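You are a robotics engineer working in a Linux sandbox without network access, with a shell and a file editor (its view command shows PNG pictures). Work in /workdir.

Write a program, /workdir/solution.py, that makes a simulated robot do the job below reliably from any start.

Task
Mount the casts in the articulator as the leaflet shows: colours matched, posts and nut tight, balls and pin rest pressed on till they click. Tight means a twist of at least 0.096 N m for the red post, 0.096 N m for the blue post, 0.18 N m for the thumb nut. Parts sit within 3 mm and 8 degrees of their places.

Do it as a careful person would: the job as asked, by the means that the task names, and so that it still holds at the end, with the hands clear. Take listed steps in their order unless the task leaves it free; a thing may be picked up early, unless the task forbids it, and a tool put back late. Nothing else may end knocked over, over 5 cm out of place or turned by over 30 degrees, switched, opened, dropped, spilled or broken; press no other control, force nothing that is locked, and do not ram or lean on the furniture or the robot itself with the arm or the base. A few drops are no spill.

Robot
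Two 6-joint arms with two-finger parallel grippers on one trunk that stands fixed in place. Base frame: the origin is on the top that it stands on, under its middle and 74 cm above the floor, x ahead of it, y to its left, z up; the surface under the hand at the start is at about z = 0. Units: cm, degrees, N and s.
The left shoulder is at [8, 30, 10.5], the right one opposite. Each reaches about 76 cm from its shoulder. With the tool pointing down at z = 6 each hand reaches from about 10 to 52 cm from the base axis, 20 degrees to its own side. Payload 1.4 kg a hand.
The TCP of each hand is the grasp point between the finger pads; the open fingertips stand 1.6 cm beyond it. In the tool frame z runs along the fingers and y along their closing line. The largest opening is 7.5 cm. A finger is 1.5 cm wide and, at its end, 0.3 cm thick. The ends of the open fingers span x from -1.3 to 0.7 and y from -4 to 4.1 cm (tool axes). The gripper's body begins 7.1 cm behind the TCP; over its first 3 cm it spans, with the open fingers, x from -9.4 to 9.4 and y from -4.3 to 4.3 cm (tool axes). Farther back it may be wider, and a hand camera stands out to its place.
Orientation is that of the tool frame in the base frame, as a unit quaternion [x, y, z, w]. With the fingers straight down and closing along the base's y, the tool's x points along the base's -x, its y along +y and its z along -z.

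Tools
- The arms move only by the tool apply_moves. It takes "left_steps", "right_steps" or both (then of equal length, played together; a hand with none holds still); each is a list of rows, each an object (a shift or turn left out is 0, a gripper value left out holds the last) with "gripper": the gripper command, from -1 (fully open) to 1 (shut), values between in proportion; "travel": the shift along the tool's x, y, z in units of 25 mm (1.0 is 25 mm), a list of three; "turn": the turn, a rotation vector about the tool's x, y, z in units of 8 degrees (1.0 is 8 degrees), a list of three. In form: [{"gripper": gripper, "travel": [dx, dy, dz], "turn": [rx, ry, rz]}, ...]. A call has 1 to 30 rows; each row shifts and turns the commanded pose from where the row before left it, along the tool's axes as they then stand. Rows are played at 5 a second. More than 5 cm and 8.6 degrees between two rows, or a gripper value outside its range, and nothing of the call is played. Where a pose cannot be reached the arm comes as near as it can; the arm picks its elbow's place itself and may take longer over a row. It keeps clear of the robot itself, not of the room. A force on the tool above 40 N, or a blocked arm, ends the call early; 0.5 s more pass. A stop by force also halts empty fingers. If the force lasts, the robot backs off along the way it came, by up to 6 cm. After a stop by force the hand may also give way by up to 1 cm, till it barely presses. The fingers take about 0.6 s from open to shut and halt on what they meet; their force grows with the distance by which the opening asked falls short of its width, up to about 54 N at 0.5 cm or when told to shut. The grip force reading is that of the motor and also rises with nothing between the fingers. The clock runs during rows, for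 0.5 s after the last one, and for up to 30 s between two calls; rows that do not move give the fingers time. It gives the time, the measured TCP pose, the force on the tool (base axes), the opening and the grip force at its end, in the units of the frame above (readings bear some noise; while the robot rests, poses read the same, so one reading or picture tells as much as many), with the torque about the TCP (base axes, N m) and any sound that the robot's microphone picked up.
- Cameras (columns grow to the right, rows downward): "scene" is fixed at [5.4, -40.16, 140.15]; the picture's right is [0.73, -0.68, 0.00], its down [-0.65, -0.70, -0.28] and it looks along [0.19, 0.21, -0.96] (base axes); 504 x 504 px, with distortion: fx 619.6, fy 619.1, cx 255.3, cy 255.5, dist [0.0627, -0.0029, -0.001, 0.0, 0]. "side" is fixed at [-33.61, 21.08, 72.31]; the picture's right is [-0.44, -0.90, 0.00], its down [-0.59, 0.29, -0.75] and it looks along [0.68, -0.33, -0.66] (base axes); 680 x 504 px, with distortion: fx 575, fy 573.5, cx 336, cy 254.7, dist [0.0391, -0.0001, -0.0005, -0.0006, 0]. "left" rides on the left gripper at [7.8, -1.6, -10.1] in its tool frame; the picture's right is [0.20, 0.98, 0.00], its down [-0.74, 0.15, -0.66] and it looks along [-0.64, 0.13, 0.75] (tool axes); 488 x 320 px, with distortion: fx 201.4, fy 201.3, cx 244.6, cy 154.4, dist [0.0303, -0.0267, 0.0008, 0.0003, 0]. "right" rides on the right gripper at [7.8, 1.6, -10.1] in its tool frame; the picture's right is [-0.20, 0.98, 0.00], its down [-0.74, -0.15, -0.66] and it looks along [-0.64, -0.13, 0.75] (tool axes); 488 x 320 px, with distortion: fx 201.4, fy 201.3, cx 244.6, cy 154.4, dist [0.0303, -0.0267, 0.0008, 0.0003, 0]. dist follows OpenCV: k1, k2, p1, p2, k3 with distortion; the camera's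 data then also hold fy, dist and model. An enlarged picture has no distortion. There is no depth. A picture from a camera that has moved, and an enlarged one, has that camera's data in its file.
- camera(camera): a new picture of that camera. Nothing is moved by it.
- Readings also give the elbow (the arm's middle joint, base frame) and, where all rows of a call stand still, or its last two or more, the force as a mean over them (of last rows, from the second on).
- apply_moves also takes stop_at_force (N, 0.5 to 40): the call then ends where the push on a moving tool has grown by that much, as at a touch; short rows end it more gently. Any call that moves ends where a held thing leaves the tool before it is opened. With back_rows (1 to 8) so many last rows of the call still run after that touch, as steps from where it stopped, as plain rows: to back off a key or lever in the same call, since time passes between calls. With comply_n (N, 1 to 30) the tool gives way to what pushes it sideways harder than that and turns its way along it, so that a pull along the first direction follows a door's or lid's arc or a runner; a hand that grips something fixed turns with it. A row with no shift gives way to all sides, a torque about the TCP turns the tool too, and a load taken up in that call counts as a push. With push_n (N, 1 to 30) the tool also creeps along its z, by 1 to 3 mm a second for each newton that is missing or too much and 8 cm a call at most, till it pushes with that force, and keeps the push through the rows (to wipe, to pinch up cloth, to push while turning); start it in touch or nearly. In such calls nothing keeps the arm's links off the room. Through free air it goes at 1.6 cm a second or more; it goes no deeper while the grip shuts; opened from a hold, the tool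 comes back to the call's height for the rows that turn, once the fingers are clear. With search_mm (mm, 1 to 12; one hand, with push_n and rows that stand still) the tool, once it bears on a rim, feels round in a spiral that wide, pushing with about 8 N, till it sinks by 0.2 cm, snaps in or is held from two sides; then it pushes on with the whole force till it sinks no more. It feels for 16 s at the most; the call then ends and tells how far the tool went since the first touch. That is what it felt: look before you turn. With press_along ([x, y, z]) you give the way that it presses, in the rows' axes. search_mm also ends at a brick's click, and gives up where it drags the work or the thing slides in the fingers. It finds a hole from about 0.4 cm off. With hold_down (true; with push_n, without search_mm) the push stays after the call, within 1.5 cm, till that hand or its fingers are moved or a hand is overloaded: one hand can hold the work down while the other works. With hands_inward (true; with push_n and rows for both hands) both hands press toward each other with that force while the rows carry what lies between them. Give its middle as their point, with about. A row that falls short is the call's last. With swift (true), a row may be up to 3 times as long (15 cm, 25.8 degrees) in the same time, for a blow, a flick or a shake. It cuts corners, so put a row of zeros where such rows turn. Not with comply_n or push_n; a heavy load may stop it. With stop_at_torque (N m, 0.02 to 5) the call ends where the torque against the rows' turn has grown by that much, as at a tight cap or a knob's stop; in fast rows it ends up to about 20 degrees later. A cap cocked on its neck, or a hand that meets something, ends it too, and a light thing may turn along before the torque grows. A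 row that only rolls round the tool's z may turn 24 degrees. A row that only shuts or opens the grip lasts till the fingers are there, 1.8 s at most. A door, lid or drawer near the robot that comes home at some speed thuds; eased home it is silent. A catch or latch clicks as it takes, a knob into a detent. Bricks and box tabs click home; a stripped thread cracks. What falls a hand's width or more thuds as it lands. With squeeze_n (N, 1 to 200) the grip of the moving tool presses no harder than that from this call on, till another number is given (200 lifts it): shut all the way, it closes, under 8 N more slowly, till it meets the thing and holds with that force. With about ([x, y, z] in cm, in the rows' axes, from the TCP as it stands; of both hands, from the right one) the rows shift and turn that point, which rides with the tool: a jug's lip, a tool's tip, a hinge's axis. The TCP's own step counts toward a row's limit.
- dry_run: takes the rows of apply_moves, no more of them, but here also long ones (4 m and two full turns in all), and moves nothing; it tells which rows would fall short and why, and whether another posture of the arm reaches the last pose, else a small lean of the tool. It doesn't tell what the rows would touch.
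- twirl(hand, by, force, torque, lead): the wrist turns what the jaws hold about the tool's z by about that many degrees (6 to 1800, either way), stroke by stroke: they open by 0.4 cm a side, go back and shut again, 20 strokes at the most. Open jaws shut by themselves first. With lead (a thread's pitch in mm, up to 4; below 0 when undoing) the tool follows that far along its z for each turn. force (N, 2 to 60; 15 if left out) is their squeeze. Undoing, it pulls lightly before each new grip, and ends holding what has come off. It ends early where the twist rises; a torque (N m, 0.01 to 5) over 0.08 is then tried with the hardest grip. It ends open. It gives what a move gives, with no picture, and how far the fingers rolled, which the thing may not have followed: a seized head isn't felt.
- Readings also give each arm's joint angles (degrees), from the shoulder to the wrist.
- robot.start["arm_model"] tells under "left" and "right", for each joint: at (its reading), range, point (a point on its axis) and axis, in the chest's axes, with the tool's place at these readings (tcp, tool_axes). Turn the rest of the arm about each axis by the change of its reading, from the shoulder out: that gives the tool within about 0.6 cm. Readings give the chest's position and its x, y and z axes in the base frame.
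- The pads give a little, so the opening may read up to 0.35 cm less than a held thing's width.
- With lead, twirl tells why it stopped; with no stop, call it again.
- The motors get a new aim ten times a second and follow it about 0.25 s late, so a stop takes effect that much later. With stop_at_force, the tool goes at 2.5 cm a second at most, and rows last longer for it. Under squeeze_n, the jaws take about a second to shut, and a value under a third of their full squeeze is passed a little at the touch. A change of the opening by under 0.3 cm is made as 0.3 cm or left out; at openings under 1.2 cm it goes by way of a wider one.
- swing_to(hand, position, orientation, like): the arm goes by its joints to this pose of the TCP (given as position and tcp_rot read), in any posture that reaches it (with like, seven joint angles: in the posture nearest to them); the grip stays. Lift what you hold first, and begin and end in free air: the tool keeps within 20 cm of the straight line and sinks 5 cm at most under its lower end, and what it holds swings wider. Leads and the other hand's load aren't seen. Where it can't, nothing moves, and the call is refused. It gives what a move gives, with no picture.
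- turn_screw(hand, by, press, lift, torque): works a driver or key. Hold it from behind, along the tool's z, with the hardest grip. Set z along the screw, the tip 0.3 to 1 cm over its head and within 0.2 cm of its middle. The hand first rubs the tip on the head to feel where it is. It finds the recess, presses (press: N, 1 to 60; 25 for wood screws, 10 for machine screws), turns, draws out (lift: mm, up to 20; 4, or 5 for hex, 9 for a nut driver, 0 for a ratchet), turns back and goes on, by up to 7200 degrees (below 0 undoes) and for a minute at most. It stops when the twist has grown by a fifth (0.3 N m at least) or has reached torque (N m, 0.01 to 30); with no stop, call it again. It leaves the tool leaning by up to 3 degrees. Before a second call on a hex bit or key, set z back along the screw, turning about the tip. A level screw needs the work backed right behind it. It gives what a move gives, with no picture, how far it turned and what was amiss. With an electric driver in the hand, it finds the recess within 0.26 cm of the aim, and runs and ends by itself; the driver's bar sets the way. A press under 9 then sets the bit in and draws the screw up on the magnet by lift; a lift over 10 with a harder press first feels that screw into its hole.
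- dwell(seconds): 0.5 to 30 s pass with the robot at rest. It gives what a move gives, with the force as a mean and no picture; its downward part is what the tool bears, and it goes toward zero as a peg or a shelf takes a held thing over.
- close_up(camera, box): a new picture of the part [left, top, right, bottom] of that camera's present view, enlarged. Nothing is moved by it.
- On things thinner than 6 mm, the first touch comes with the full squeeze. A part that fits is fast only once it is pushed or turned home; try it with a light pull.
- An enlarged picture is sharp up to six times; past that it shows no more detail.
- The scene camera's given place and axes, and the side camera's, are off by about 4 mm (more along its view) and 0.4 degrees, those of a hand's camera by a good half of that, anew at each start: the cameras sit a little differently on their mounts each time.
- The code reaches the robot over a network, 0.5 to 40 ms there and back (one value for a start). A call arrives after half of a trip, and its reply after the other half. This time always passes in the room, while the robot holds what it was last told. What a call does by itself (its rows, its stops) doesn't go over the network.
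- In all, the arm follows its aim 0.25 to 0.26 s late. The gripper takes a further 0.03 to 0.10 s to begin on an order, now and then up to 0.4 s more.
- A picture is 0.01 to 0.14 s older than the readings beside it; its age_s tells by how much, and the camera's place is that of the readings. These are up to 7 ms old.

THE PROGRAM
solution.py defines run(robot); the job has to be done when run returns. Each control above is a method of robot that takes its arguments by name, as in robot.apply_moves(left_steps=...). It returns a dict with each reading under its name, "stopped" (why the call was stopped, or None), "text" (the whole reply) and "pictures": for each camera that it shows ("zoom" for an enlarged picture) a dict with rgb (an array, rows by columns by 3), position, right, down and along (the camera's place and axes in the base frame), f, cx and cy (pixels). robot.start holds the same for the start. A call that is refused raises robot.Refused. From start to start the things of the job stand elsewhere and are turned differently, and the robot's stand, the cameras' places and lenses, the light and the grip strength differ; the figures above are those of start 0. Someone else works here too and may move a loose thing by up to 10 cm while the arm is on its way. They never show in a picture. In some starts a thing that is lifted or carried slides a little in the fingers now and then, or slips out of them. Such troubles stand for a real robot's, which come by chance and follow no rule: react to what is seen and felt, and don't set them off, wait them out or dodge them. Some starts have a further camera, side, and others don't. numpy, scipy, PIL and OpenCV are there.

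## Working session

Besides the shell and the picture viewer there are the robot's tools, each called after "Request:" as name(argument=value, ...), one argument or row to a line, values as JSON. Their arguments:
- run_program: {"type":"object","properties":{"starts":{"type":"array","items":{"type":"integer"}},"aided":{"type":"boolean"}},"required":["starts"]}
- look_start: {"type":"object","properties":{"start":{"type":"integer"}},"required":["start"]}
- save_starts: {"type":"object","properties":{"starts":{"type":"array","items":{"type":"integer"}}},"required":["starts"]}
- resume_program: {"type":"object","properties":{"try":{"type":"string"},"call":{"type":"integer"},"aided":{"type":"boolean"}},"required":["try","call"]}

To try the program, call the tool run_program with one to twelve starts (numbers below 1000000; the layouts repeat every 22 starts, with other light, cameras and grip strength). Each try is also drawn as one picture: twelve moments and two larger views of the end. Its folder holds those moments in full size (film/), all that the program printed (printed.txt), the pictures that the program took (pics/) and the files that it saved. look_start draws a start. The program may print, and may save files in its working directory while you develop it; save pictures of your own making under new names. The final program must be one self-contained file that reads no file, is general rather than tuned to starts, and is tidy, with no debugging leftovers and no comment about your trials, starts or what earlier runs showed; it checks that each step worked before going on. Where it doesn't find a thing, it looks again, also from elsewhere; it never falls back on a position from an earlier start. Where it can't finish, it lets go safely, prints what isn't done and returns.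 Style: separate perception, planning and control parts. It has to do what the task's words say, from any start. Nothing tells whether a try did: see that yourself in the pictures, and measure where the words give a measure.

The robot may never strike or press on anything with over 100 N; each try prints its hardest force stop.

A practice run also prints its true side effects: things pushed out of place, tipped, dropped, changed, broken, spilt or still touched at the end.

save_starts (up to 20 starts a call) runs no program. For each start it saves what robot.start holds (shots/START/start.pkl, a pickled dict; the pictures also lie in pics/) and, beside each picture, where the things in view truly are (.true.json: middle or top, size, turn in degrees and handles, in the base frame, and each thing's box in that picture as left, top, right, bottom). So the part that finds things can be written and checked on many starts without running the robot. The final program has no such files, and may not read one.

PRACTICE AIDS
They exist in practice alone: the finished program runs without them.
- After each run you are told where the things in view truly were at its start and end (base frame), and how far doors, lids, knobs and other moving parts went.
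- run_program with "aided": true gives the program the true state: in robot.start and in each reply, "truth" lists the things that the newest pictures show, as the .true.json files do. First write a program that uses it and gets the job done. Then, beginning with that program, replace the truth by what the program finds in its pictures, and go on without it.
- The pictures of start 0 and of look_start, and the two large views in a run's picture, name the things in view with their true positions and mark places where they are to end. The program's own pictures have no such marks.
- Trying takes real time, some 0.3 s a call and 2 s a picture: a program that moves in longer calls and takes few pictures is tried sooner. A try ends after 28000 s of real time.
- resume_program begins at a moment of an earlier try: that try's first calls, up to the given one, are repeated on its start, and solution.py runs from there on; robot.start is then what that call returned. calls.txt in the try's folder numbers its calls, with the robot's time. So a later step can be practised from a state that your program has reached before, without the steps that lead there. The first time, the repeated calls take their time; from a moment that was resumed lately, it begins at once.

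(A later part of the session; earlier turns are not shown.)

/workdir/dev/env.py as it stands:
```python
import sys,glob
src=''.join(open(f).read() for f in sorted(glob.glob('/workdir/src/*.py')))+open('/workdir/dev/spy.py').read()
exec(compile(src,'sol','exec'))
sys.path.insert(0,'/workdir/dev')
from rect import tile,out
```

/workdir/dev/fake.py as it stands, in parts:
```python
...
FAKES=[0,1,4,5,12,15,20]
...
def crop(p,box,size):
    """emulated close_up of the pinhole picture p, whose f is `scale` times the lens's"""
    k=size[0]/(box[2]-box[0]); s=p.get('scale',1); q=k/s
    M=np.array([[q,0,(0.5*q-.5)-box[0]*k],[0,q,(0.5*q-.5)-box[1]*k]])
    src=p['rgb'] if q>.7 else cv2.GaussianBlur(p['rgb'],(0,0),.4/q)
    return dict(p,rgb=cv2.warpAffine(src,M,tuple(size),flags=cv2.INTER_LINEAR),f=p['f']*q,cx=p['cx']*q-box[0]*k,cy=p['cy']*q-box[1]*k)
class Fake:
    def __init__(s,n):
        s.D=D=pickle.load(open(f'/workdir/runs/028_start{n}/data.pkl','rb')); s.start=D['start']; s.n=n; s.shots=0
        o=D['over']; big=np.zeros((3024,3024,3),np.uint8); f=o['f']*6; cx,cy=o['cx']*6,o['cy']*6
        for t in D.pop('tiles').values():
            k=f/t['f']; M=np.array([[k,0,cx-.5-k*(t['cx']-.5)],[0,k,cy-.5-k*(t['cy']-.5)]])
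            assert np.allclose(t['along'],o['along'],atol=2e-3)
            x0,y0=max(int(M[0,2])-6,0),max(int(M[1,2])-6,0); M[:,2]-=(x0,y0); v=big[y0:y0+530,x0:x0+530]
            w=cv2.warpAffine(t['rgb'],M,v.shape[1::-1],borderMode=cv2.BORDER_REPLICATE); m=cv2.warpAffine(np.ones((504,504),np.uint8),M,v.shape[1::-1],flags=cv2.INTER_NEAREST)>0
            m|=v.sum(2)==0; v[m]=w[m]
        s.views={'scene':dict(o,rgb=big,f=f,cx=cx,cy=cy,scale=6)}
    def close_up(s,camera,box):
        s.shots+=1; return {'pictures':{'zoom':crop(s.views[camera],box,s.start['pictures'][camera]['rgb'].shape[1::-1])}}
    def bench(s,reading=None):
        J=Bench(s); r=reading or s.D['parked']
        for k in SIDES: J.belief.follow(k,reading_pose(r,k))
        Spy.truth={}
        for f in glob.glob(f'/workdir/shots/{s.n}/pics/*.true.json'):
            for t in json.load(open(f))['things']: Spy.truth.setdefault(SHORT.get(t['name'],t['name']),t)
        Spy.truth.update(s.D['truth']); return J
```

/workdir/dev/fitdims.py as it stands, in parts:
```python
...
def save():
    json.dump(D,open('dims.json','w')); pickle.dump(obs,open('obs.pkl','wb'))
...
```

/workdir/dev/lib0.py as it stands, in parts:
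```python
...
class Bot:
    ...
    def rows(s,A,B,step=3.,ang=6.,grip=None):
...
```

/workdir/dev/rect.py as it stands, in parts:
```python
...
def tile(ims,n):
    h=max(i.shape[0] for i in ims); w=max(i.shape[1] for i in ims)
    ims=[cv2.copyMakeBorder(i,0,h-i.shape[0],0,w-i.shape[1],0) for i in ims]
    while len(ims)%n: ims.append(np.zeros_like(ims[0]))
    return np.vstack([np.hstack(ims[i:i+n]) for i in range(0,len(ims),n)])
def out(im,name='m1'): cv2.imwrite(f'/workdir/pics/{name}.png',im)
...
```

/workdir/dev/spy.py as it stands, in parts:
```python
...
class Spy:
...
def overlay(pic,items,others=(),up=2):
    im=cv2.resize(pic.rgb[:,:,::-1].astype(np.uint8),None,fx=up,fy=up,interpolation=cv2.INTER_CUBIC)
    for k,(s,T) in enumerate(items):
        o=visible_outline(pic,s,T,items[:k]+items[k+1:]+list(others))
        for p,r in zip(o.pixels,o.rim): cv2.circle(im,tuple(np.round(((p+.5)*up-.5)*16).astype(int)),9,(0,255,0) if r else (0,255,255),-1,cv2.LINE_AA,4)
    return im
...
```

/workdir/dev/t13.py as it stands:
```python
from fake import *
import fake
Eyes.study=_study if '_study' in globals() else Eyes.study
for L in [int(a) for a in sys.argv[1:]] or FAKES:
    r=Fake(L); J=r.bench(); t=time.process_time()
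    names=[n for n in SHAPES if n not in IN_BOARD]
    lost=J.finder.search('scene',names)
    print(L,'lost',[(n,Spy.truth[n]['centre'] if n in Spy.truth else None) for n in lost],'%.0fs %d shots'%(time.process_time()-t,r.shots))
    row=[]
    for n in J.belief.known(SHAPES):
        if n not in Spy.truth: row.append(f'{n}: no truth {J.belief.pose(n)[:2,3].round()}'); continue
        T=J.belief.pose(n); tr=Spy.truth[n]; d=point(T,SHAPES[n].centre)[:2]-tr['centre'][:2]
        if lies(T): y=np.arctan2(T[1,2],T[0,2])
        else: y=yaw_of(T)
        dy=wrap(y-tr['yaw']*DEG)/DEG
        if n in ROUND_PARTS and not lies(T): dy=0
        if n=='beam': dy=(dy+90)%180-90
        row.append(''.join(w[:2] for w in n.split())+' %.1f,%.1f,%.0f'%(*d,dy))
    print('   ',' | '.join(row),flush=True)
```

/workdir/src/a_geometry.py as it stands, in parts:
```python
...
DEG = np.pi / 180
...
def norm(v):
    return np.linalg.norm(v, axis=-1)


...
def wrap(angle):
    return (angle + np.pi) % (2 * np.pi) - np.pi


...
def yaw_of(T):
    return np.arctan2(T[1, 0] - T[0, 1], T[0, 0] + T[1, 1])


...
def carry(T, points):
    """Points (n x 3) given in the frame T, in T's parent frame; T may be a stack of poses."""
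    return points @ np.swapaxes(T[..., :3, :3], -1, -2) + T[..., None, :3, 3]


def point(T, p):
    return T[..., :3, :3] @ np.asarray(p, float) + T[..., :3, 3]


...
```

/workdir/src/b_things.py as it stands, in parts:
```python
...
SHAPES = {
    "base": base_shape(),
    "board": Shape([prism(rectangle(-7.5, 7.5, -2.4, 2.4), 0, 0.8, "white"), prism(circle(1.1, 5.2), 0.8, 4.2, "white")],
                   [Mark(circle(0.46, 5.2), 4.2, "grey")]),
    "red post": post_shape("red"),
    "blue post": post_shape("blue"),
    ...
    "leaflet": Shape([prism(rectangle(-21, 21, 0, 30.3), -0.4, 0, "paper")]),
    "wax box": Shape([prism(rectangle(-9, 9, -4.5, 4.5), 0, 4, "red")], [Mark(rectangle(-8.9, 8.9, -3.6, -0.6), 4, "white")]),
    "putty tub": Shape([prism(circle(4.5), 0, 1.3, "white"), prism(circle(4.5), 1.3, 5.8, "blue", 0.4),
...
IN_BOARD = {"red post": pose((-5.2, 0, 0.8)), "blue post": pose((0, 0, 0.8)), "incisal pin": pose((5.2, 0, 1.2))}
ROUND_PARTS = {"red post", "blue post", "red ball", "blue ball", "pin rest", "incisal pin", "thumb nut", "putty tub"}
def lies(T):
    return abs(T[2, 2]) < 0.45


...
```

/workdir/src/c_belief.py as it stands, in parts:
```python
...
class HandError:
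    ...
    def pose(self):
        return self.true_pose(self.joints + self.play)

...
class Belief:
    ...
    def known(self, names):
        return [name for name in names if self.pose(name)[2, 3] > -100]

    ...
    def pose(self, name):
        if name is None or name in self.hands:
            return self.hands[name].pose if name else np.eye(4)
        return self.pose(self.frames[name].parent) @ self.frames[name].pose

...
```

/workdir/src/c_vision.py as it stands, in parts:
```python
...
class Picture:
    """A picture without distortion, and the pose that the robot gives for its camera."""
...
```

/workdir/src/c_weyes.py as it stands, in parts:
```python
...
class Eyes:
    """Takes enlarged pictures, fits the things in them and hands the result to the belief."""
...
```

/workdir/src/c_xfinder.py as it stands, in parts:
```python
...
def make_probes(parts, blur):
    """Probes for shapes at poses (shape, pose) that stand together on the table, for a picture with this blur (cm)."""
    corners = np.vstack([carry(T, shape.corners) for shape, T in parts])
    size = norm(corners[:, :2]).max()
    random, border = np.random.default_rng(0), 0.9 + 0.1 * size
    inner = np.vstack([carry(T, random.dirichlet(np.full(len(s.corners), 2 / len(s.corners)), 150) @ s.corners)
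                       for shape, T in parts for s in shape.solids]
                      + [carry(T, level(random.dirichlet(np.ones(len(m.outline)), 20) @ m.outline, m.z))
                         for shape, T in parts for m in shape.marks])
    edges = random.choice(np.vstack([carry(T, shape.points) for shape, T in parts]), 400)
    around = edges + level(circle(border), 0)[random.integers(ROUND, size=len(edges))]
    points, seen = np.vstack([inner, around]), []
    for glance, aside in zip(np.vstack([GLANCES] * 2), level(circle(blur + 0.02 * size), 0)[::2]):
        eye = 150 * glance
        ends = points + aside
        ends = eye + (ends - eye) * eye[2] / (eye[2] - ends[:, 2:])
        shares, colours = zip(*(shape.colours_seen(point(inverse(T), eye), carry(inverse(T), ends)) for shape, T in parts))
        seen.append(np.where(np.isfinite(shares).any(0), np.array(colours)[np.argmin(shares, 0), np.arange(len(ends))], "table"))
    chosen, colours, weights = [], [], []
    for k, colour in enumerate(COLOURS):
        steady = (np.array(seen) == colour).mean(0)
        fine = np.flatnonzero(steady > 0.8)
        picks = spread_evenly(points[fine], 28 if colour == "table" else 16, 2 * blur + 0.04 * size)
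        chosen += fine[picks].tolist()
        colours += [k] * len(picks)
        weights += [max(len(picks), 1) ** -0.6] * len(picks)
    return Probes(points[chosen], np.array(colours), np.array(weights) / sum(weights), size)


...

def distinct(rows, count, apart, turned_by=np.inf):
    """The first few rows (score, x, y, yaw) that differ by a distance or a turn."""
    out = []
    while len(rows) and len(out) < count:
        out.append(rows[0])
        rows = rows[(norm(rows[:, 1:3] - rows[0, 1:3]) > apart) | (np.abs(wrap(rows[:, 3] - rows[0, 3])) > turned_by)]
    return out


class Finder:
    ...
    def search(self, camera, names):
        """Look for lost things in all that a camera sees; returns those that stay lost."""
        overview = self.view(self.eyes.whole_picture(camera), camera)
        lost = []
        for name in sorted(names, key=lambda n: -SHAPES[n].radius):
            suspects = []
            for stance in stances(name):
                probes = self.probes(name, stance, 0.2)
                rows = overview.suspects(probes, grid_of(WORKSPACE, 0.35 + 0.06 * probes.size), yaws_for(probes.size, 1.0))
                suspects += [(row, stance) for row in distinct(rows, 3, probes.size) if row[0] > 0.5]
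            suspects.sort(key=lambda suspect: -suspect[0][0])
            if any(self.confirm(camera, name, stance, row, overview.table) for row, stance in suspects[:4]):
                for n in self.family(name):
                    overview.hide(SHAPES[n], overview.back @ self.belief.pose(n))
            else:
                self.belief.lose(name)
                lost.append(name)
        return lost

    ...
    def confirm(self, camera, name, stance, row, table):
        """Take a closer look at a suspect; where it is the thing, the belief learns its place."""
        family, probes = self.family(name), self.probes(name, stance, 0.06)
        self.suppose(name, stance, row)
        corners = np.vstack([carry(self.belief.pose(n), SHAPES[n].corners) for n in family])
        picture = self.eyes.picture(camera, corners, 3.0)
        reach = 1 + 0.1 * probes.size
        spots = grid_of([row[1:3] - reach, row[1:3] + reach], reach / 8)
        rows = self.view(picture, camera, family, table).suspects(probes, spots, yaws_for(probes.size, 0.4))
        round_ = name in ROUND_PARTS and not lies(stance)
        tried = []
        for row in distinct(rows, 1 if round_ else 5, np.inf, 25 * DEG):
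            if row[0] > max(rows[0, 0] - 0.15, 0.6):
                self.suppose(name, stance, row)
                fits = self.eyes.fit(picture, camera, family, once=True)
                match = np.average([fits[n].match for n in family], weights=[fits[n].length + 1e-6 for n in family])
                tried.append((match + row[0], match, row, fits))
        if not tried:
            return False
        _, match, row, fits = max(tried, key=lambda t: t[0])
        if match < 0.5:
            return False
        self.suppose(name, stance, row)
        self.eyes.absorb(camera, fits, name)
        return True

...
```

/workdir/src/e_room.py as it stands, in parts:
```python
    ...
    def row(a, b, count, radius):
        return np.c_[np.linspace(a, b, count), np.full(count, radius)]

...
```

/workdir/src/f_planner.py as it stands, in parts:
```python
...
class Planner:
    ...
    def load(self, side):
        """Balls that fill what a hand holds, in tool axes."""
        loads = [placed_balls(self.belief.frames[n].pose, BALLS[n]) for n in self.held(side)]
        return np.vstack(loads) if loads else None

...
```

```bash
cd /workdir/dev && cat rect.py && cat > t14.py <<'E'
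from fake import *
ims=[]
for L in [int(a) for a in sys.argv[1:]]:
    r=Fake(L); J=r.bench(); p=Picture(crop(r.views['scene'],[0,0,504,504],(756,756)))
    ims.append(p.rgb[:,:,::-1].astype(np.uint8)); cv2.putText(ims[-1],str(L),(4,20),0,.7,(255,0,255),2)
out(tile(ims,2))
E
python3 t14.py 0 1 12 20
```

```text
from lib0 import *
def load(run): return pickle.load(open(f'/workdir/runs/{run}/log.pkl','rb'))
def rect(p,T,xr,yr,ppc=60,grid=1,plane='xy',off=0):
    xs=np.arange(xr[0],xr[1],1/ppc); ys=np.arange(yr[1],yr[0],-1/ppc)
    X,Y=np.meshgrid(xs,ys); Z=np.full_like(X,off)
    L={'xy':(X,Y,Z),'xz':(X,Z,Y),'yz':(Z,X,Y)}[plane]
    P=np.stack(L,-1)@T[:3,:3].T+T[:3,3]
    uv=proj(p,P).astype(np.float32)
    im=cv2.remap(np.ascontiguousarray(p['rgb'][:,:,::-1]),uv[...,0]-.5,uv[...,1]-.5,cv2.INTER_CUBIC)
    for x in np.arange(np.ceil(xr[0]/grid)*grid,xr[1],grid):
        for y in np.arange(np.ceil(yr[0]/grid)*grid,yr[1],grid):
            u=int(round((x-xr[0])*ppc)); v=int(round((yr[1]-y)*ppc))
            cv2.circle(im,(u,v),1 if (abs(x)+abs(y))>1e-6 else 3,(0,255,255),-1)
    return im
def tile(ims,n):
    h=max(i.shape[0] for i in ims); w=max(i.shape[1] for i in ims)
    ims=[cv2.copyMakeBorder(i,0,h-i.shape[0],0,w-i.shape[1],0) for i in ims]
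    while len(ims)%n: ims.append(np.zeros_like(ims[0]))
    return np.vstack([np.hstack(ims[i:i+n]) for i in range(0,len(ims),n)])
def out(im,name='m1'): cv2.imwrite(f'/workdir/pics/{name}.png',im)
def truthT(e,name=None):
    t=[t for t in e['truth'] if t['name']==(name or e['tag'])][0]
    return pose(rz(t['yaw']),t['centre'][:2]+[0])
```

View /workdir/pics/m1.png

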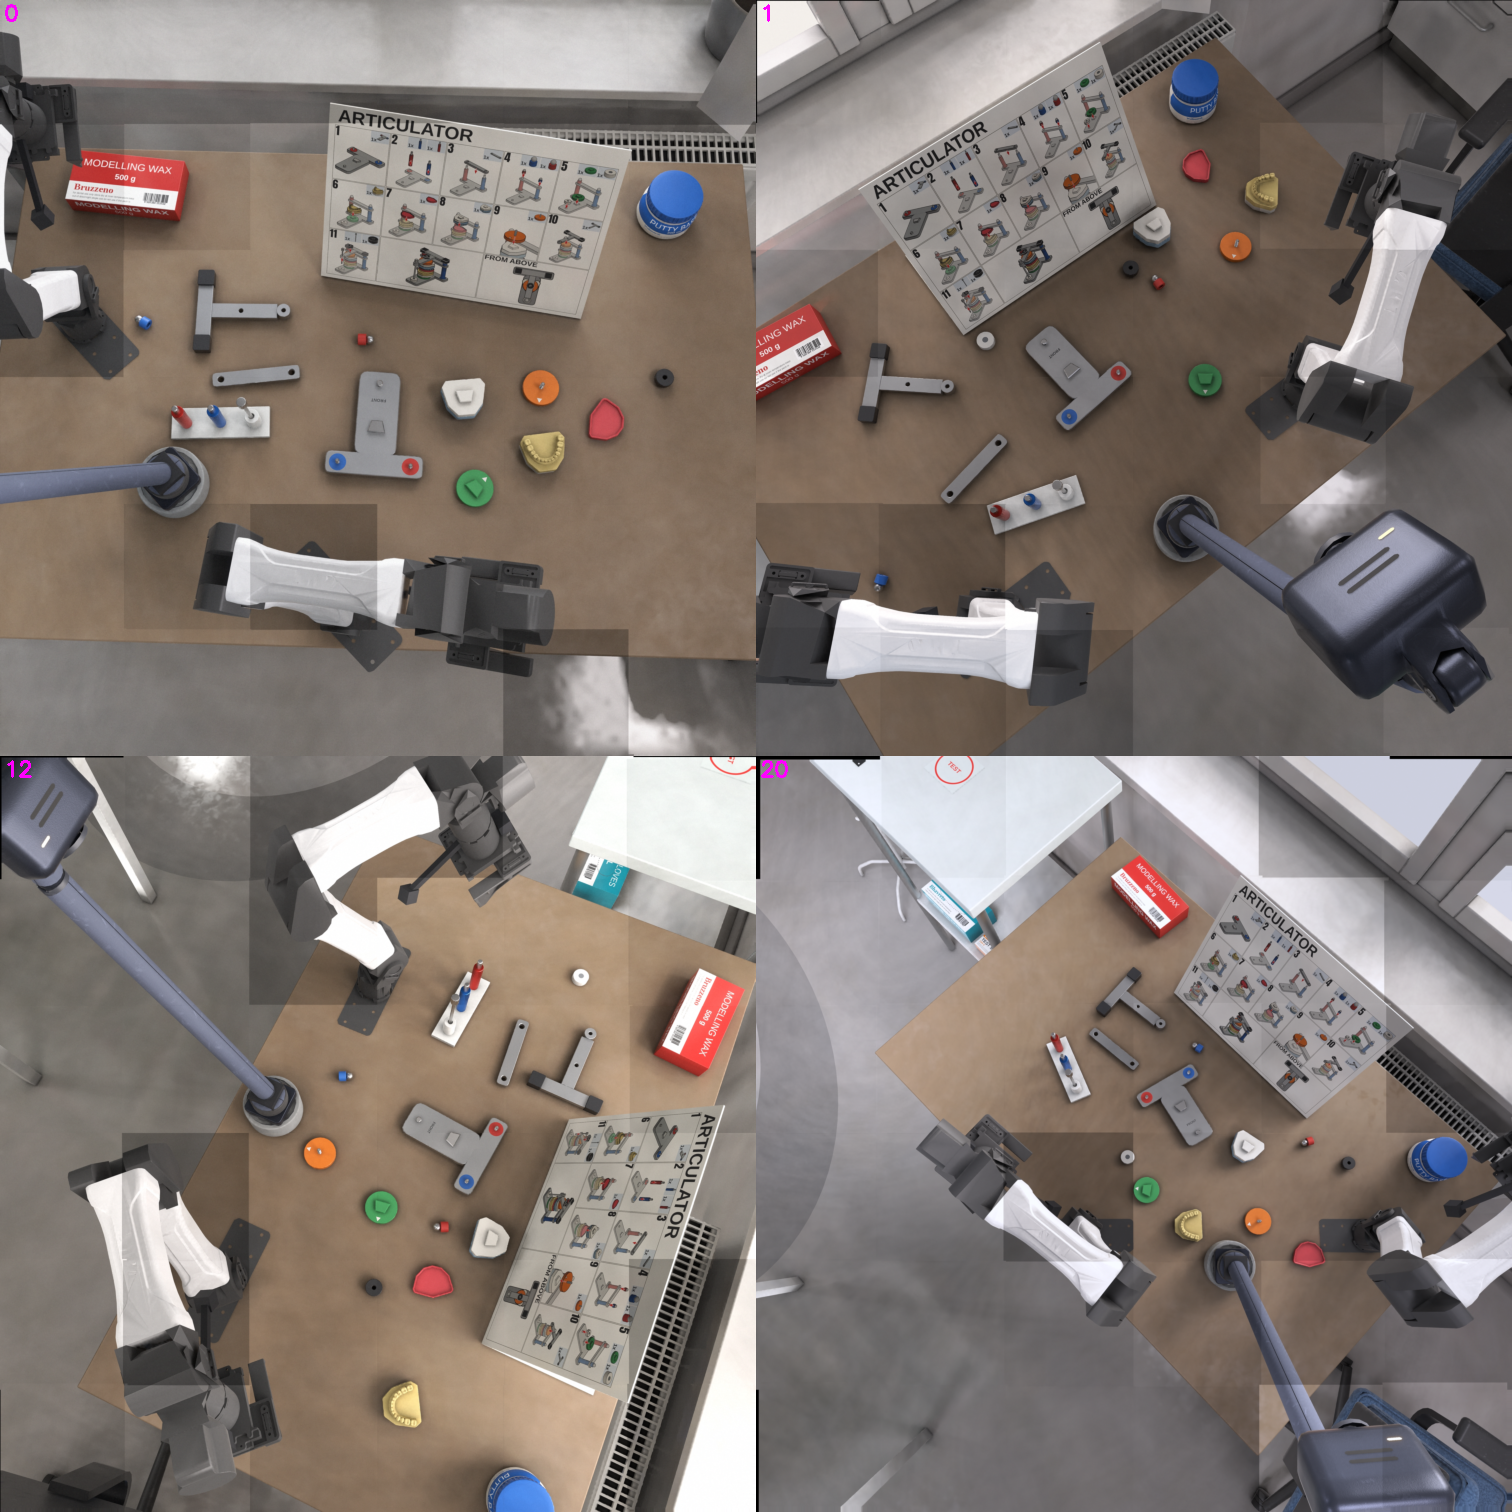

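```bash
cd /workdir/dev && python3 - <<'E'
s=open('fake.py').read()
s=s.replace("""            m|=v.sum(2)==0; v[m]=w[m]""","""            ref=cv2.warpAffine(o['rgb'],np.array([[6,0,2.5-x0],[0,6,2.5-y0]],float),v.shape[1::-1],borderMode=cv2.BORDER_REPLICATE)
            g=np.median((ref[m].astype(np.float32)+2)/(w[m]+2.),0); w=(w*g).clip(0,255).astype(np.uint8)
            m|=v.sum(2)==0; v[m]=w[m]""")
s=s.replace("""        s.shots+=1; return""","""        s.shots+=1
        if camera=='scene' and box[2]-box[0]>503: return {'pictures':{'zoom':s.D['over']}}
        return""")
s=s.replace("""        o=D['over']; big""","""        o=D['over']; cache=f'/workdir/runs/028_start{n}/even.npy'
        if os.path.exists(cache):
            D.pop('tiles'); s.views={'scene':dict(o,rgb=np.load(cache),f=o['f']*6,cx=o['cx']*6,cy=o['cy']*6,scale=6)}; return
        big""")
s=s.replace("""scale=6)}
    def close_up""","""scale=6)}; np.save(cache,big)
    def close_up""")
open('fake.py','w').write(s)
E
cat > t15.py <<'E'
from fake import *
Eyes.study=_study
name=sys.argv[1]; ims=[]
_fit=Eyes.fit
def fit(s,pic,cam,names,once=False):
    f=_fit(s,pic,cam,names,once); T=s.belief.pose(names[0]); print('     fit',point(T,SHAPES[names[0]].centre)[:2],'yaw %.0f'%(yaw_of(T)/DEG),[(n,round(f[n].match,2),round(f[n].length)) for n in names])
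    im=overlay(pic,[(SHAPES[n],f[n].pose) for n in names],up=.7); cv2.putText(im,'%d %.2f'%(L,f[names[0]].match),(4,20),0,.7,(255,0,255),2); ims.append(im); return f
Eyes.fit=fit
_d=distinct
def distinct_(rows,*a):
    o=_d(rows,*a); print('   rows',[np.r_[r[:3],r[3]/DEG].round(2).tolist() for r in o]); return o
import env; env.__dict__['distinct']=distinct_
for L in [int(a) for a in sys.argv[2:]] or FAKES:
    r=Fake(L); J=r.bench(); t=Spy.truth.get(name,{}); print(L,t.get('centre'),t.get('yaw'))
    print(J.finder.search('scene',[name]))
if ims: out(tile(ims[:12],4))
E
python3 t15.py leaflet 0 1 4 20; python3 t15.py "wax box" 0 12 20
```

```text
Traceback (most recent call last):
  File "/workdir/dev/t15.py", line 2, in <module>
    Eyes.study=_study
               ^^^^^^
NameError: name '_study' is not defined. Did you mean: 'study'?
Traceback (most recent call last):
  File "/workdir/dev/t15.py", line 2, in <module>
    Eyes.study=_study
               ^^^^^^
NameError: name '_study' is not defined. Did you mean: 'study'?
```

```bash
cd /workdir/dev && sed -i '/^Eyes.study=/d' t15.py t13.py && python3 t15.py leaflet 0 1 4 20; python3 t15.py "wax box" 0 12 20
```

```text
0 None None
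   rows [[0.77, 48.95, -8.44, 128.0], [0.69, 1.54, 0.03, 180.0], [0.61, 26.94, 3.41, 108.0]]
   rows [[0.79, 48.54, -8.03, 128.0], [0.72, 50.57, -7.22, 316.0], [0.68, 51.78, -5.6, 284.0], [0.65, 49.76, -5.6, 100.0], [0.62, 51.78, -11.68, 156.0]]
     fit [48.54 -8.03] yaw 128 [('leaflet', 0.36, 145)]
     fit [50.57 -7.22] yaw -44 [('leaflet', 0.13, 179)]
     fit [51.78 -5.6 ] yaw -76 [('leaflet', 0.12, 170)]
     fit [49.76 -5.6 ] yaw 100 [('leaflet', 0.09, 148)]
   rows [[0.68, 1.95, -0.78, 180.0], [0.58, -0.88, 1.65, 152.0], [0.55, 0.73, -2.4, 268.0], [0.54, 4.78, -0.38, 224.0], [0.54, -0.07, -0.78, 348.0]]
     fit [ 1.95 -0.78] yaw 180 [('leaflet', 0.06, 144)]
   rows [[0.63, 27.34, 3.82, 116.0], [0.58, 23.7, 6.25, 236.0], [0.57, 23.7, 1.39, 336.0], [0.57, 24.51, 0.58, 268.0], [0.57, 25.32, 5.44, 44.0]]
     fit [27.34  3.82] yaw 116 [('leaflet', 0.05, 155)]
['leaflet']
1 [58.4, -11.0, 13.3] -90.0
   rows [[0.73, 43.87, -10.13, 80.0], [0.66, 23.55, 3.41, 76.0], [0.61, 59.11, 6.8, 24.0]]
   rows [[0.74, 45.89, -10.94, 92.0], [0.64, 46.7, -8.92, 264.0], [0.64, 41.04, -12.96, 296.0], [0.62, 42.25, -10.13, 120.0], [0.61, 46.7, -11.34, 228.0]]
     fit [ 45.89 -10.94] yaw 92 [('leaflet', 0.36, 130)]
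     fit [46.7  -8.92] yaw -96 [('leaflet', 0.15, 154)]
     fit [ 41.04 -12.96] yaw -64 [('leaflet', 0.14, 179)]
     fit [ 42.25 -10.13] yaw 120 [('leaflet', 0.08, 162)]
     fit [ 46.7  -11.34] yaw -132 [('leaflet', 0.1, 181)]
   rows [[0.69, 25.58, 3.82, 84.0], [0.66, 23.55, 3.01, 120.0], [0.64, 26.79, 2.6, 320.0], [0.63, 22.34, 3.41, 292.0], [0.61, 22.74, 3.41, 260.0]]
     fit [25.58  3.82] yaw 84 [('leaflet', 0.07, 155)]
     fit [23.55  3.01] yaw 120 [('leaflet', 0.07, 147)]
     fit [26.79  2.6 ] yaw -40 [('leaflet', 0.05, 139)]
     fit [22.34  3.41] yaw -68 [('leaflet', 0.08, 166)]
     fit [22.74  3.41] yaw -100 [('leaflet', 0.05, 154)]
   rows [[0.64, 61.94, 9.63, 36.0], [0.62, 59.92, 4.37, 172.0], [0.58, 61.94, 7.21, 8.0], [0.58, 58.7, 5.18, 216.0], [0.57, 59.92, 5.59, 340.0]]
     fit [61.94  9.63] yaw 36 [('leaflet', 0.07, 149)]
     fit [59.92  4.37] yaw 172 [('leaflet', 0.22, 166)]
['leaflet']
4 None None
   rows [[0.69, 35.4, 1.72, 48.0], [0.68, 37.1, 38.97, 56.0], [0.62, 10.01, 23.73, 192.0]]
   rows [[0.72, 35.81, 1.72, 48.0], [0.62, 32.98, 1.32, 80.0], [0.6, 37.83, -1.52, 248.0], [0.6, 34.19, 2.13, 0.0], [0.58, 37.83, 0.51, 220.0]]
     fit [35.81  1.72] yaw 48 [('leaflet', 0.33, 98)]
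     fit [32.98  1.32] yaw 80 [('leaflet', 0.06, 165)]
     fit [37.83 -1.52] yaw -112 [('leaflet', 0.11, 165)]
     fit [34.19  2.13] yaw 0 [('leaflet', 0.08, 98)]
   rows [[0.66, 37.91, 37.75, 56.0], [0.62, 33.86, 39.37, 348.0], [0.61, 39.12, 40.59, 300.0], [0.6, 37.5, 38.56, 204.0], [0.58, 35.07, 41.4, 148.0]]
     fit [37.91 37.75] yaw 56 [('leaflet', 0.1, 158)]
     fit [33.86 39.37] yaw -12 [('leaflet', 0.06, 130)]
     fit [39.12 40.59] yaw -60 [('leaflet', 0.02, 168)]
     fit [37.5  38.56] yaw -156 [('leaflet', 0.08, 151)]
   rows [[0.64, 8.79, 21.71, 188.0], [0.61, 11.22, 22.52, 12.0], [0.59, 9.6, 21.71, 216.0], [0.56, 9.6, 20.9, 272.0], [0.55, 8.79, 20.9, 40.0]]
     fit [ 8.79 21.71] yaw -172 [('leaflet', 0.09, 148)]
     fit [11.22 22.52] yaw 12 [('leaflet', 0.04, 94)]
['leaflet']
20 None None
   rows [[0.74, 42.18, -3.36, 44.0], [0.64, 38.79, 22.04, 56.0], [0.61, 3.24, -1.66, 344.0]]
   rows [[0.74, 42.58, -1.33, 48.0], [0.65, 45.01, -4.57, 204.0], [0.62, 42.58, -6.6, 232.0], [0.6, 40.96, -3.36, 308.0], [0.6, 45.01, -4.57, 16.0]]
     fit [42.58 -1.33] yaw 48 [('leaflet', 0.3, 149)]
     fit [45.01 -4.57] yaw -156 [('leaflet', 0.14, 92)]
     fit [42.58 -6.6 ] yaw -128 [('leaflet', 0.1, 115)]
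   rows [[0.58, 40.01, 21.63, 56.0], [0.55, 38.79, 23.66, 344.0], [0.54, 38.39, 19.61, 192.0], [0.53, 37.17, 21.63, 220.0], [0.53, 40.41, 22.04, 24.0]]
   rows [[0.59, 4.45, -2.88, 324.0], [0.57, 2.43, 1.57, 232.0], [0.56, 0.81, -1.26, 36.0], [0.55, 5.26, -1.26, 8.0], [0.55, 5.26, 0.76, 160.0]]
['leaflet']
0 [26.2, 43.1, 2.0] -50.0
   rows [[0.88, 25.2, 41.77, 314.29], [0.58, 11.84, -1.15, 120.0], [0.57, 29.01, 32.24, 131.43]]
   rows [[0.92, 25.7, 42.27, 312.0], [0.66, 24.44, 40.52, 140.0], [0.62, 24.69, 41.02, 344.0], [0.59, 23.94, 40.02, 108.0], [0.55, 25.7, 42.78, 284.0]]
     fit [25.7  42.27] yaw -48 [('wax box', 0.42, 123)]
   rows [[0.6, 11.84, -1.4, 148.0], [0.59, 11.59, -1.4, 116.0], [0.53, 11.34, -1.4, 88.0], [0.52, 13.6, 0.36, 296.0], [0.52, 13.6, 0.36, 324.0]]
     fit [11.84 -1.4 ] yaw 148 [('wax box', 0.11, 111)]
   rows [[0.61, 27.76, 33.24, 128.0], [0.53, 30.01, 33.99, 156.0], [0.51, 30.52, 33.99, 300.0], [0.5, 28.26, 33.49, 252.0], [0.49, 27.0, 33.74, 48.0]]
     fit [27.76 33.24] yaw 128 [('wax box', 0.22, 119)]
['wax box']
12 None None
   rows [[0.85, 63.35, 47.49, 262.86], [0.66, 22.33, 31.28, 80.0], [0.56, 58.58, 37.96, 85.71]]
   rows [[0.89, 63.35, 47.75, 264.0], [0.62, 63.09, 45.74, 84.0], [0.62, 63.09, 49.0, 292.0], [0.6, 63.6, 46.24, 232.0], [0.59, 61.59, 47.75, 112.0]]
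     fit [63.35 47.75] yaw -96 [('wax box', 0.46, 122)]
   rows [[0.64, 22.59, 31.53, 84.0], [0.6, 21.08, 30.03, 56.0], [0.6, 24.09, 30.28, 288.0], [0.57, 24.34, 29.53, 248.0], [0.55, 22.84, 31.53, 132.0]]
     fit [22.59 31.53] yaw 84 [('wax box', 0.15, 122)]
     fit [21.08 30.03] yaw 56 [('wax box', 0.04, 125)]
   rows [[0.59, 58.58, 39.71, 84.0], [0.52, 60.33, 38.96, 224.0], [0.5, 58.08, 38.96, 188.0], [0.49, 60.33, 39.46, 252.0], [0.49, 58.58, 39.71, 112.0]]
['wax box']
20 None None
   rows [[0.88, 83.37, 16.98, 222.86], [0.62, 40.46, 33.19, 205.71], [0.56, 25.2, -5.91, 188.57]]
   rows [[0.86, 83.88, 16.98, 220.0], [0.66, 81.37, 17.23, 60.0], [0.62, 81.87, 18.98, 252.0], [0.61, 81.37, 18.48, 32.0], [0.54, 83.37, 18.73, 352.0]]
     fit [83.88 16.98] yaw -140 [('wax box', 0.44, 126)]
   rows [[0.63, 40.96, 32.69, 220.0], [0.61, 38.95, 34.69, 12.0], [0.59, 38.45, 34.69, 40.0], [0.59, 40.71, 31.93, 192.0], [0.54, 39.95, 34.44, 68.0]]
     fit [40.96 32.69] yaw -140 [('wax box', 0.09, 124)]
     fit [38.95 34.69] yaw 12 [('wax box', 0.07, 106)]
   rows [[0.55, 24.95, -5.41, 196.0], [0.55, 24.44, -5.66, 168.0], [0.53, 23.44, -6.17, 116.0], [0.53, 24.69, -4.16, 328.0], [0.52, 26.2, -4.91, 256.0]]
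['wax box']
```

```bash
cd /workdir && python3 - <<'E'
s=open('src/c_xfinder.py').read()
s=s.replace("""    edges = random.choice(np.vstack([carry(T, shape.points) for shape, T in parts]), 400)
""","""    edges = np.vstack([carry(T, shape.points) for shape, T in parts])
    edges = random.choice(edges[edges[:, 2] < 12], 400)
""")
s=s.replace("""                suspects += [(row""","""                rows = rows[facing_robot(rows) | (name != "leaflet")]
                suspects += [(row""")
s=s.replace("""        round_ = name""","""        rows = rows[facing_robot(rows) | (name != "leaflet")]
        round_ = name""")
s=s.replace('''def distinct(''','''def facing_robot(rows):
    return np.sin(np.arctan2(rows[:, 2], rows[:, 1]) - rows[:, 3]) > 0.3


def distinct(''')
open('src/c_xfinder.py','w').write(s)
E
cd dev; sed -i 's/ims.append(im); return f/\n    if f[names[0]].match>.25: ims.append(im)\n    return f/' t15.py; python3 t15.py leaflet | grep -A2 "^[0-9]" | cut -c1-150;  cp ../pics/m1.png ../pics/m2.png; python3 t15.py "wax box" 0 12 20 1 >/dev/null; python3 -c "
import cv2,numpy as np
from rect import tile
cv2.imwrite('../pics/m1.png',tile([cv2.imread('../pics/m2.png'),cv2.imread('../pics/m1.png')],1))"
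```

```text
0 None None
   rows [[0.96, 55.72, -3.36, 312.0], [0.67, 3.24, -21.98, 140.0], [0.67, 72.65, -18.6, 320.0]]
   rows [[0.99, 57.34, -2.55, 304.0], [0.84, 55.72, -6.6, 332.0], [0.77, 55.32, -1.74, 276.0], [0.61, 55.72, -1.74, 200.0], [0.56, 58.55, -0.93, 232.0
--
1 [58.4, -11.0, 13.3] -90.0
   rows [[0.93, 55.72, -10.13, 276.0], [0.72, 35.4, 0.03, 200.0], [0.69, 50.64, -32.14, 292.0]]
   rows [[0.91, 57.34, -10.53, 264.0], [0.77, 52.48, -12.15, 296.0], [0.77, 52.48, -7.3, 236.0], [0.66, 52.89, -6.89, 208.0], [0.59, 56.94, -7.3, 324.
--
4 None None
   rows [[0.87, 47.26, -3.36, 232.0], [0.72, 28.63, -16.9, 252.0], [0.69, 47.26, 42.35, 264.0]]
   rows [[0.91, 47.66, -3.76, 228.0], [0.74, 48.47, -1.33, 200.0], [0.72, 44.42, -3.76, 256.0], [0.58, 46.45, -4.98, 320.0], [0.58, 44.42, -5.79, 288.
--
5 None None
   rows [[0.85, 45.56, -11.82, 220.0], [0.68, 62.49, 6.8, 208.0], [0.67, 70.96, 40.66, 332.0]]
   rows [[0.89, 46.78, -12.23, 220.0], [0.68, 43.94, -8.58, 248.0], [0.67, 47.59, -8.58, 192.0], [0.58, 44.75, -15.06, 276.0], [0.48, 47.99, -12.23, 3
--
12 None None
   rows [[0.85, 55.72, -1.66, 268.0], [0.67, 64.19, 22.04, 220.0], [0.67, 30.33, 60.98, 12.0]]
   rows [[0.91, 56.13, -0.45, 268.0], [0.74, 58.15, -4.5, 296.0], [0.64, 58.15, -0.86, 212.0], [0.62, 54.1, -4.09, 324.0], [0.56, 58.55, -2.47, 240.0]
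--
15 None None
   rows [[0.89, 48.95, -3.36, 228.0], [0.68, 72.65, 16.96, 212.0], [0.67, 37.1, 16.96, 252.0]]
   rows [[0.93, 50.57, -4.57, 224.0], [0.79, 49.76, -5.79, 252.0], [0.71, 46.52, -1.33, 196.0], [0.53, 45.71, -3.76, 336.0], [0.53, 47.73, -1.74, 280.
--
20 None None
   rows [[0.93, 50.64, -8.44, 224.0], [0.72, 64.19, 59.28, 336.0], [0.68, 67.57, 8.49, 220.0]]
   rows [[0.97, 52.26, -8.03, 224.0], [0.79, 53.07, -5.2, 196.0], [0.77, 52.26, -10.46, 252.0], [0.61, 52.67, -11.68, 316.0], [0.57, 53.48, -11.68, 28
```

View /workdir/pics/m1.png

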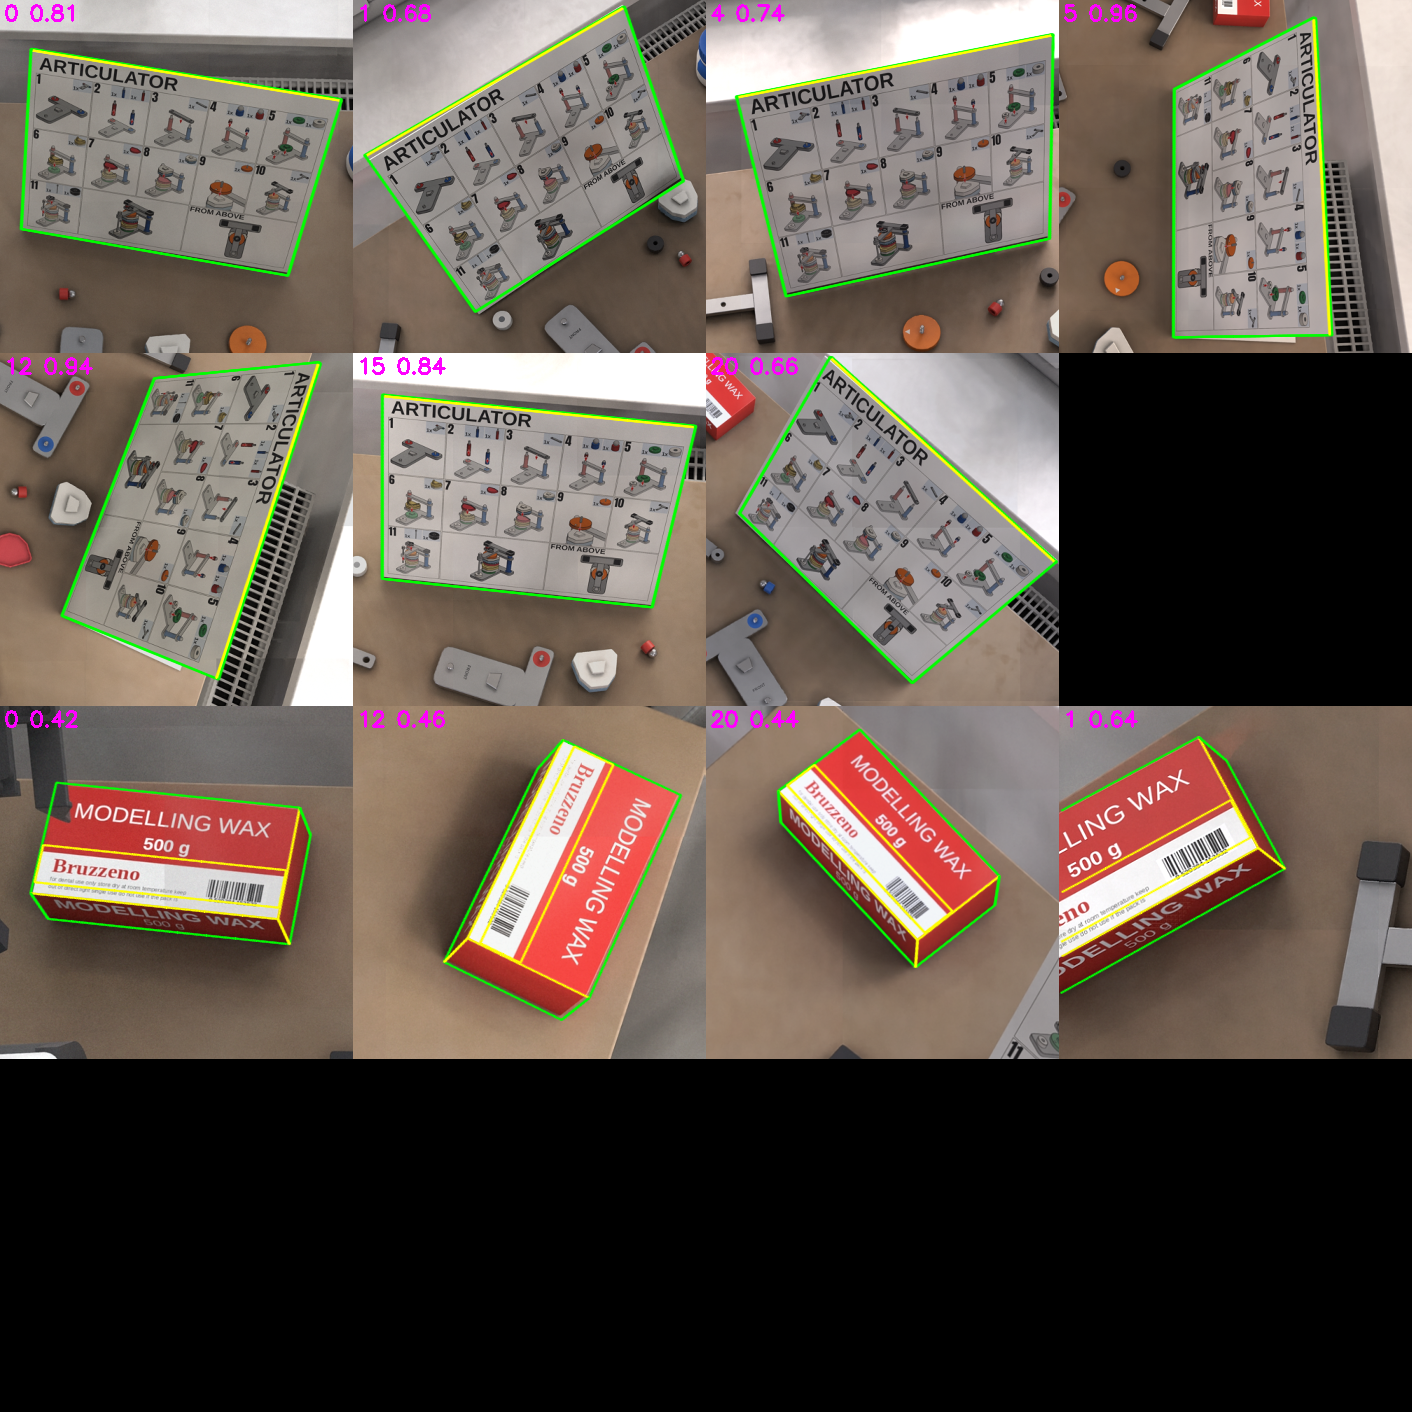

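```bash
cd /workdir && sed -i 's/Mark(rectangle(-8.9, 8.9, -3.6, -0.6), 4, "white")/Mark(rectangle(-9, 9, -4.5, -0.6), 4, "white")/' src/b_things.py && cd dev && cat > t13.py <<'E'
from fake import *
A=[]
_fit=Eyes.fit
def fit(s,pic,cam,names,once=False):
    f=_fit(s,pic,cam,names,once); fr=sys._getframe(1).f_locals; n=names[0]; row=fr['row']; tr=Spy.truth.get(n)
    T=s.belief.pose(cam+' camera')@f[n].pose; y=np.arctan2(T[1,2],T[0,2]) if lies(T) and n!='leaflet' else yaw_of(T)
    ok='?' if tr is None or n=='leaflet' else 'F' if norm(row[1:3]-tr['centre'][:2])>3 else 'T' if (abs(wrap((y-tr['yaw']*DEG)*(1+(n=='beam'))))<.3 and lies(T)==(tr['tilt']>45)) or (n in ROUND_PARTS and tr['tilt']<45) else 'y'
    A.append((n,ok,row[0],np.average([f[k].match for k in names],weights=[f[k].length+1e-6 for k in names]),f[n].length,L)); return f
Eyes.fit=fit
for L in [int(a) for a in sys.argv[1:]] or FAKES:
    r=Fake(L); J=r.bench(); t=time.process_time()
    names=[n for n in SHAPES if n not in IN_BOARD]
    lost=J.finder.search('scene',names); row=[]
    for n in J.belief.known(SHAPES):
        if n not in Spy.truth or n=='leaflet': continue
        T=J.belief.pose(n); tr=Spy.truth[n]; d=point(T,SHAPES[n].centre)[:2]-tr['centre'][:2]
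        if n=='base': d0=d
        dy=wrap((np.arctan2(T[1,2],T[0,2]) if lies(T) else yaw_of(T))-tr['yaw']*DEG)/DEG
        if n in ROUND_PARTS and not lies(T): dy=0
        if n=='beam': dy=(dy+90)%180-90
        if norm(d-d0)>.6 or abs(dy)>5: row.append(n+' %.1f,%.1f,%.0f'%(*d,dy))
    print(L,'lost',[(n,Spy.truth[n]['centre'] if n in Spy.truth else None) for n in lost],'%.0fs %d shots'%(time.process_time()-t,r.shots),'OFF',row,flush=True)
for n in SHAPES:
    rows=sorted([a for a in A if a[0]==n],key=lambda a:(a[1],-a[2]-a[3]))
    if rows: print('%12s'%n,' '.join(f'{a[1]}{a[2]*100:.0f}/{a[3]*100:.0f}' for k,a in enumerate(rows) if a[1] in 'T?' or sum(b[1]==a[1] for b in rows[:k])<4))
E
timeout 550 python3 t13.py
```

```text
0 lost [('pin rest', [-3.0, -16.5, 0.6])] 22s 19 shots OFF []
1 lost [('wax box', None), ('upper cast', [44.1, -28.0, 2.2])] 28s 21 shots OFF []
4 lost [('beam', [52.4, 31.1, 0.5])] 23s 20 shots OFF []
5 lost [('putty tub', None)] 20s 19 shots OFF []
12 lost [('wax box', None)] 25s 19 shots OFF []
15 lost [('putty tub', [21.9, -37.5, 3.8]), ('orange plate', [4.8, 8.4, 1.5])] 20s 21 shots OFF []
20 lost [('orange plate', [9.0, -6.7, 1.5]), ('red ball', [26.2, -18.2, 0.9]), ('blue ball', [48.3, 5.6, 0.9])] 20s 25 shots OFF []
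        base T99/60 T99/57 T99/54 T98/53 T98/53 T98/53 T89/55
       board T90/82 T86/84 T87/84 T90/80 T88/77 T82/80 T90/72
        beam T99/91 T97/91 T97/80 T94/80 T98/70 T97/70 T98/69 T99/65 T95/67 T92/69 T92/67 T94/65
    red ball T94/70 T88/71 T86/71 T84/72 T90/64 T91/58 T79/48 T84/35 y79/30 y86/20 y85/20 y78/24
   blue ball T93/66 T88/63 T85/65 T81/65 T85/59 T81/57 T89/40 T81/28 y75/39 y79/25 y78/26 y75/29
 green plate T98/84 T98/77 T99/75 T98/77 T96/70 T99/66 T99/66 y85/56 y85/52
    pin rest T97/99 T95/98 T96/94 T95/93 T93/92 T73/96
  lower cast T99/91 T99/89 T99/88 T98/88 T99/80 T92/80 T72/93 y99/46 y99/36 y97/38 y98/36
    wax bite T92/84 T99/71 T99/66 T97/65 T97/65 T91/56 T95/43 T72/60 y94/38 y94/35 y87/40 y95/30
  upper cast F68/29 F68/15 F68/10 F65/13 T99/89 T99/89 T99/73 T97/72 T97/72 T95/72 T96/71 T99/58 T87/68 T99/45 y99/37 y99/37 y97/32 y99/29
orange plate F61/8 F61/8 F61/8 F61/7 T89/90 T96/83 T94/84 T93/84 T91/83 y87/86 y84/86 y85/86 y84/85
   upper arm T97/87 T93/86 T96/79 T92/82 T92/76 T95/73 T81/85
   thumb nut T95/83 T99/79 T99/75 T99/74 T99/72 T96/74 T96/69
     leaflet ?89/96 ?91/94 ?99/81 ?93/84 ?91/74 ?97/66 ?91/68 ?84/12 ?79/13 ?77/13 ?77/8
     wax box ?88/83 ?82/84 ?80/81 ?67/81 ?88/43 ?66/20 ?61/24 ?60/24 T78/85
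   putty tub ?99/62 ?99/59 ?99/51 ?80/62 F71/48 T98/60 T90/49 T73/49
```

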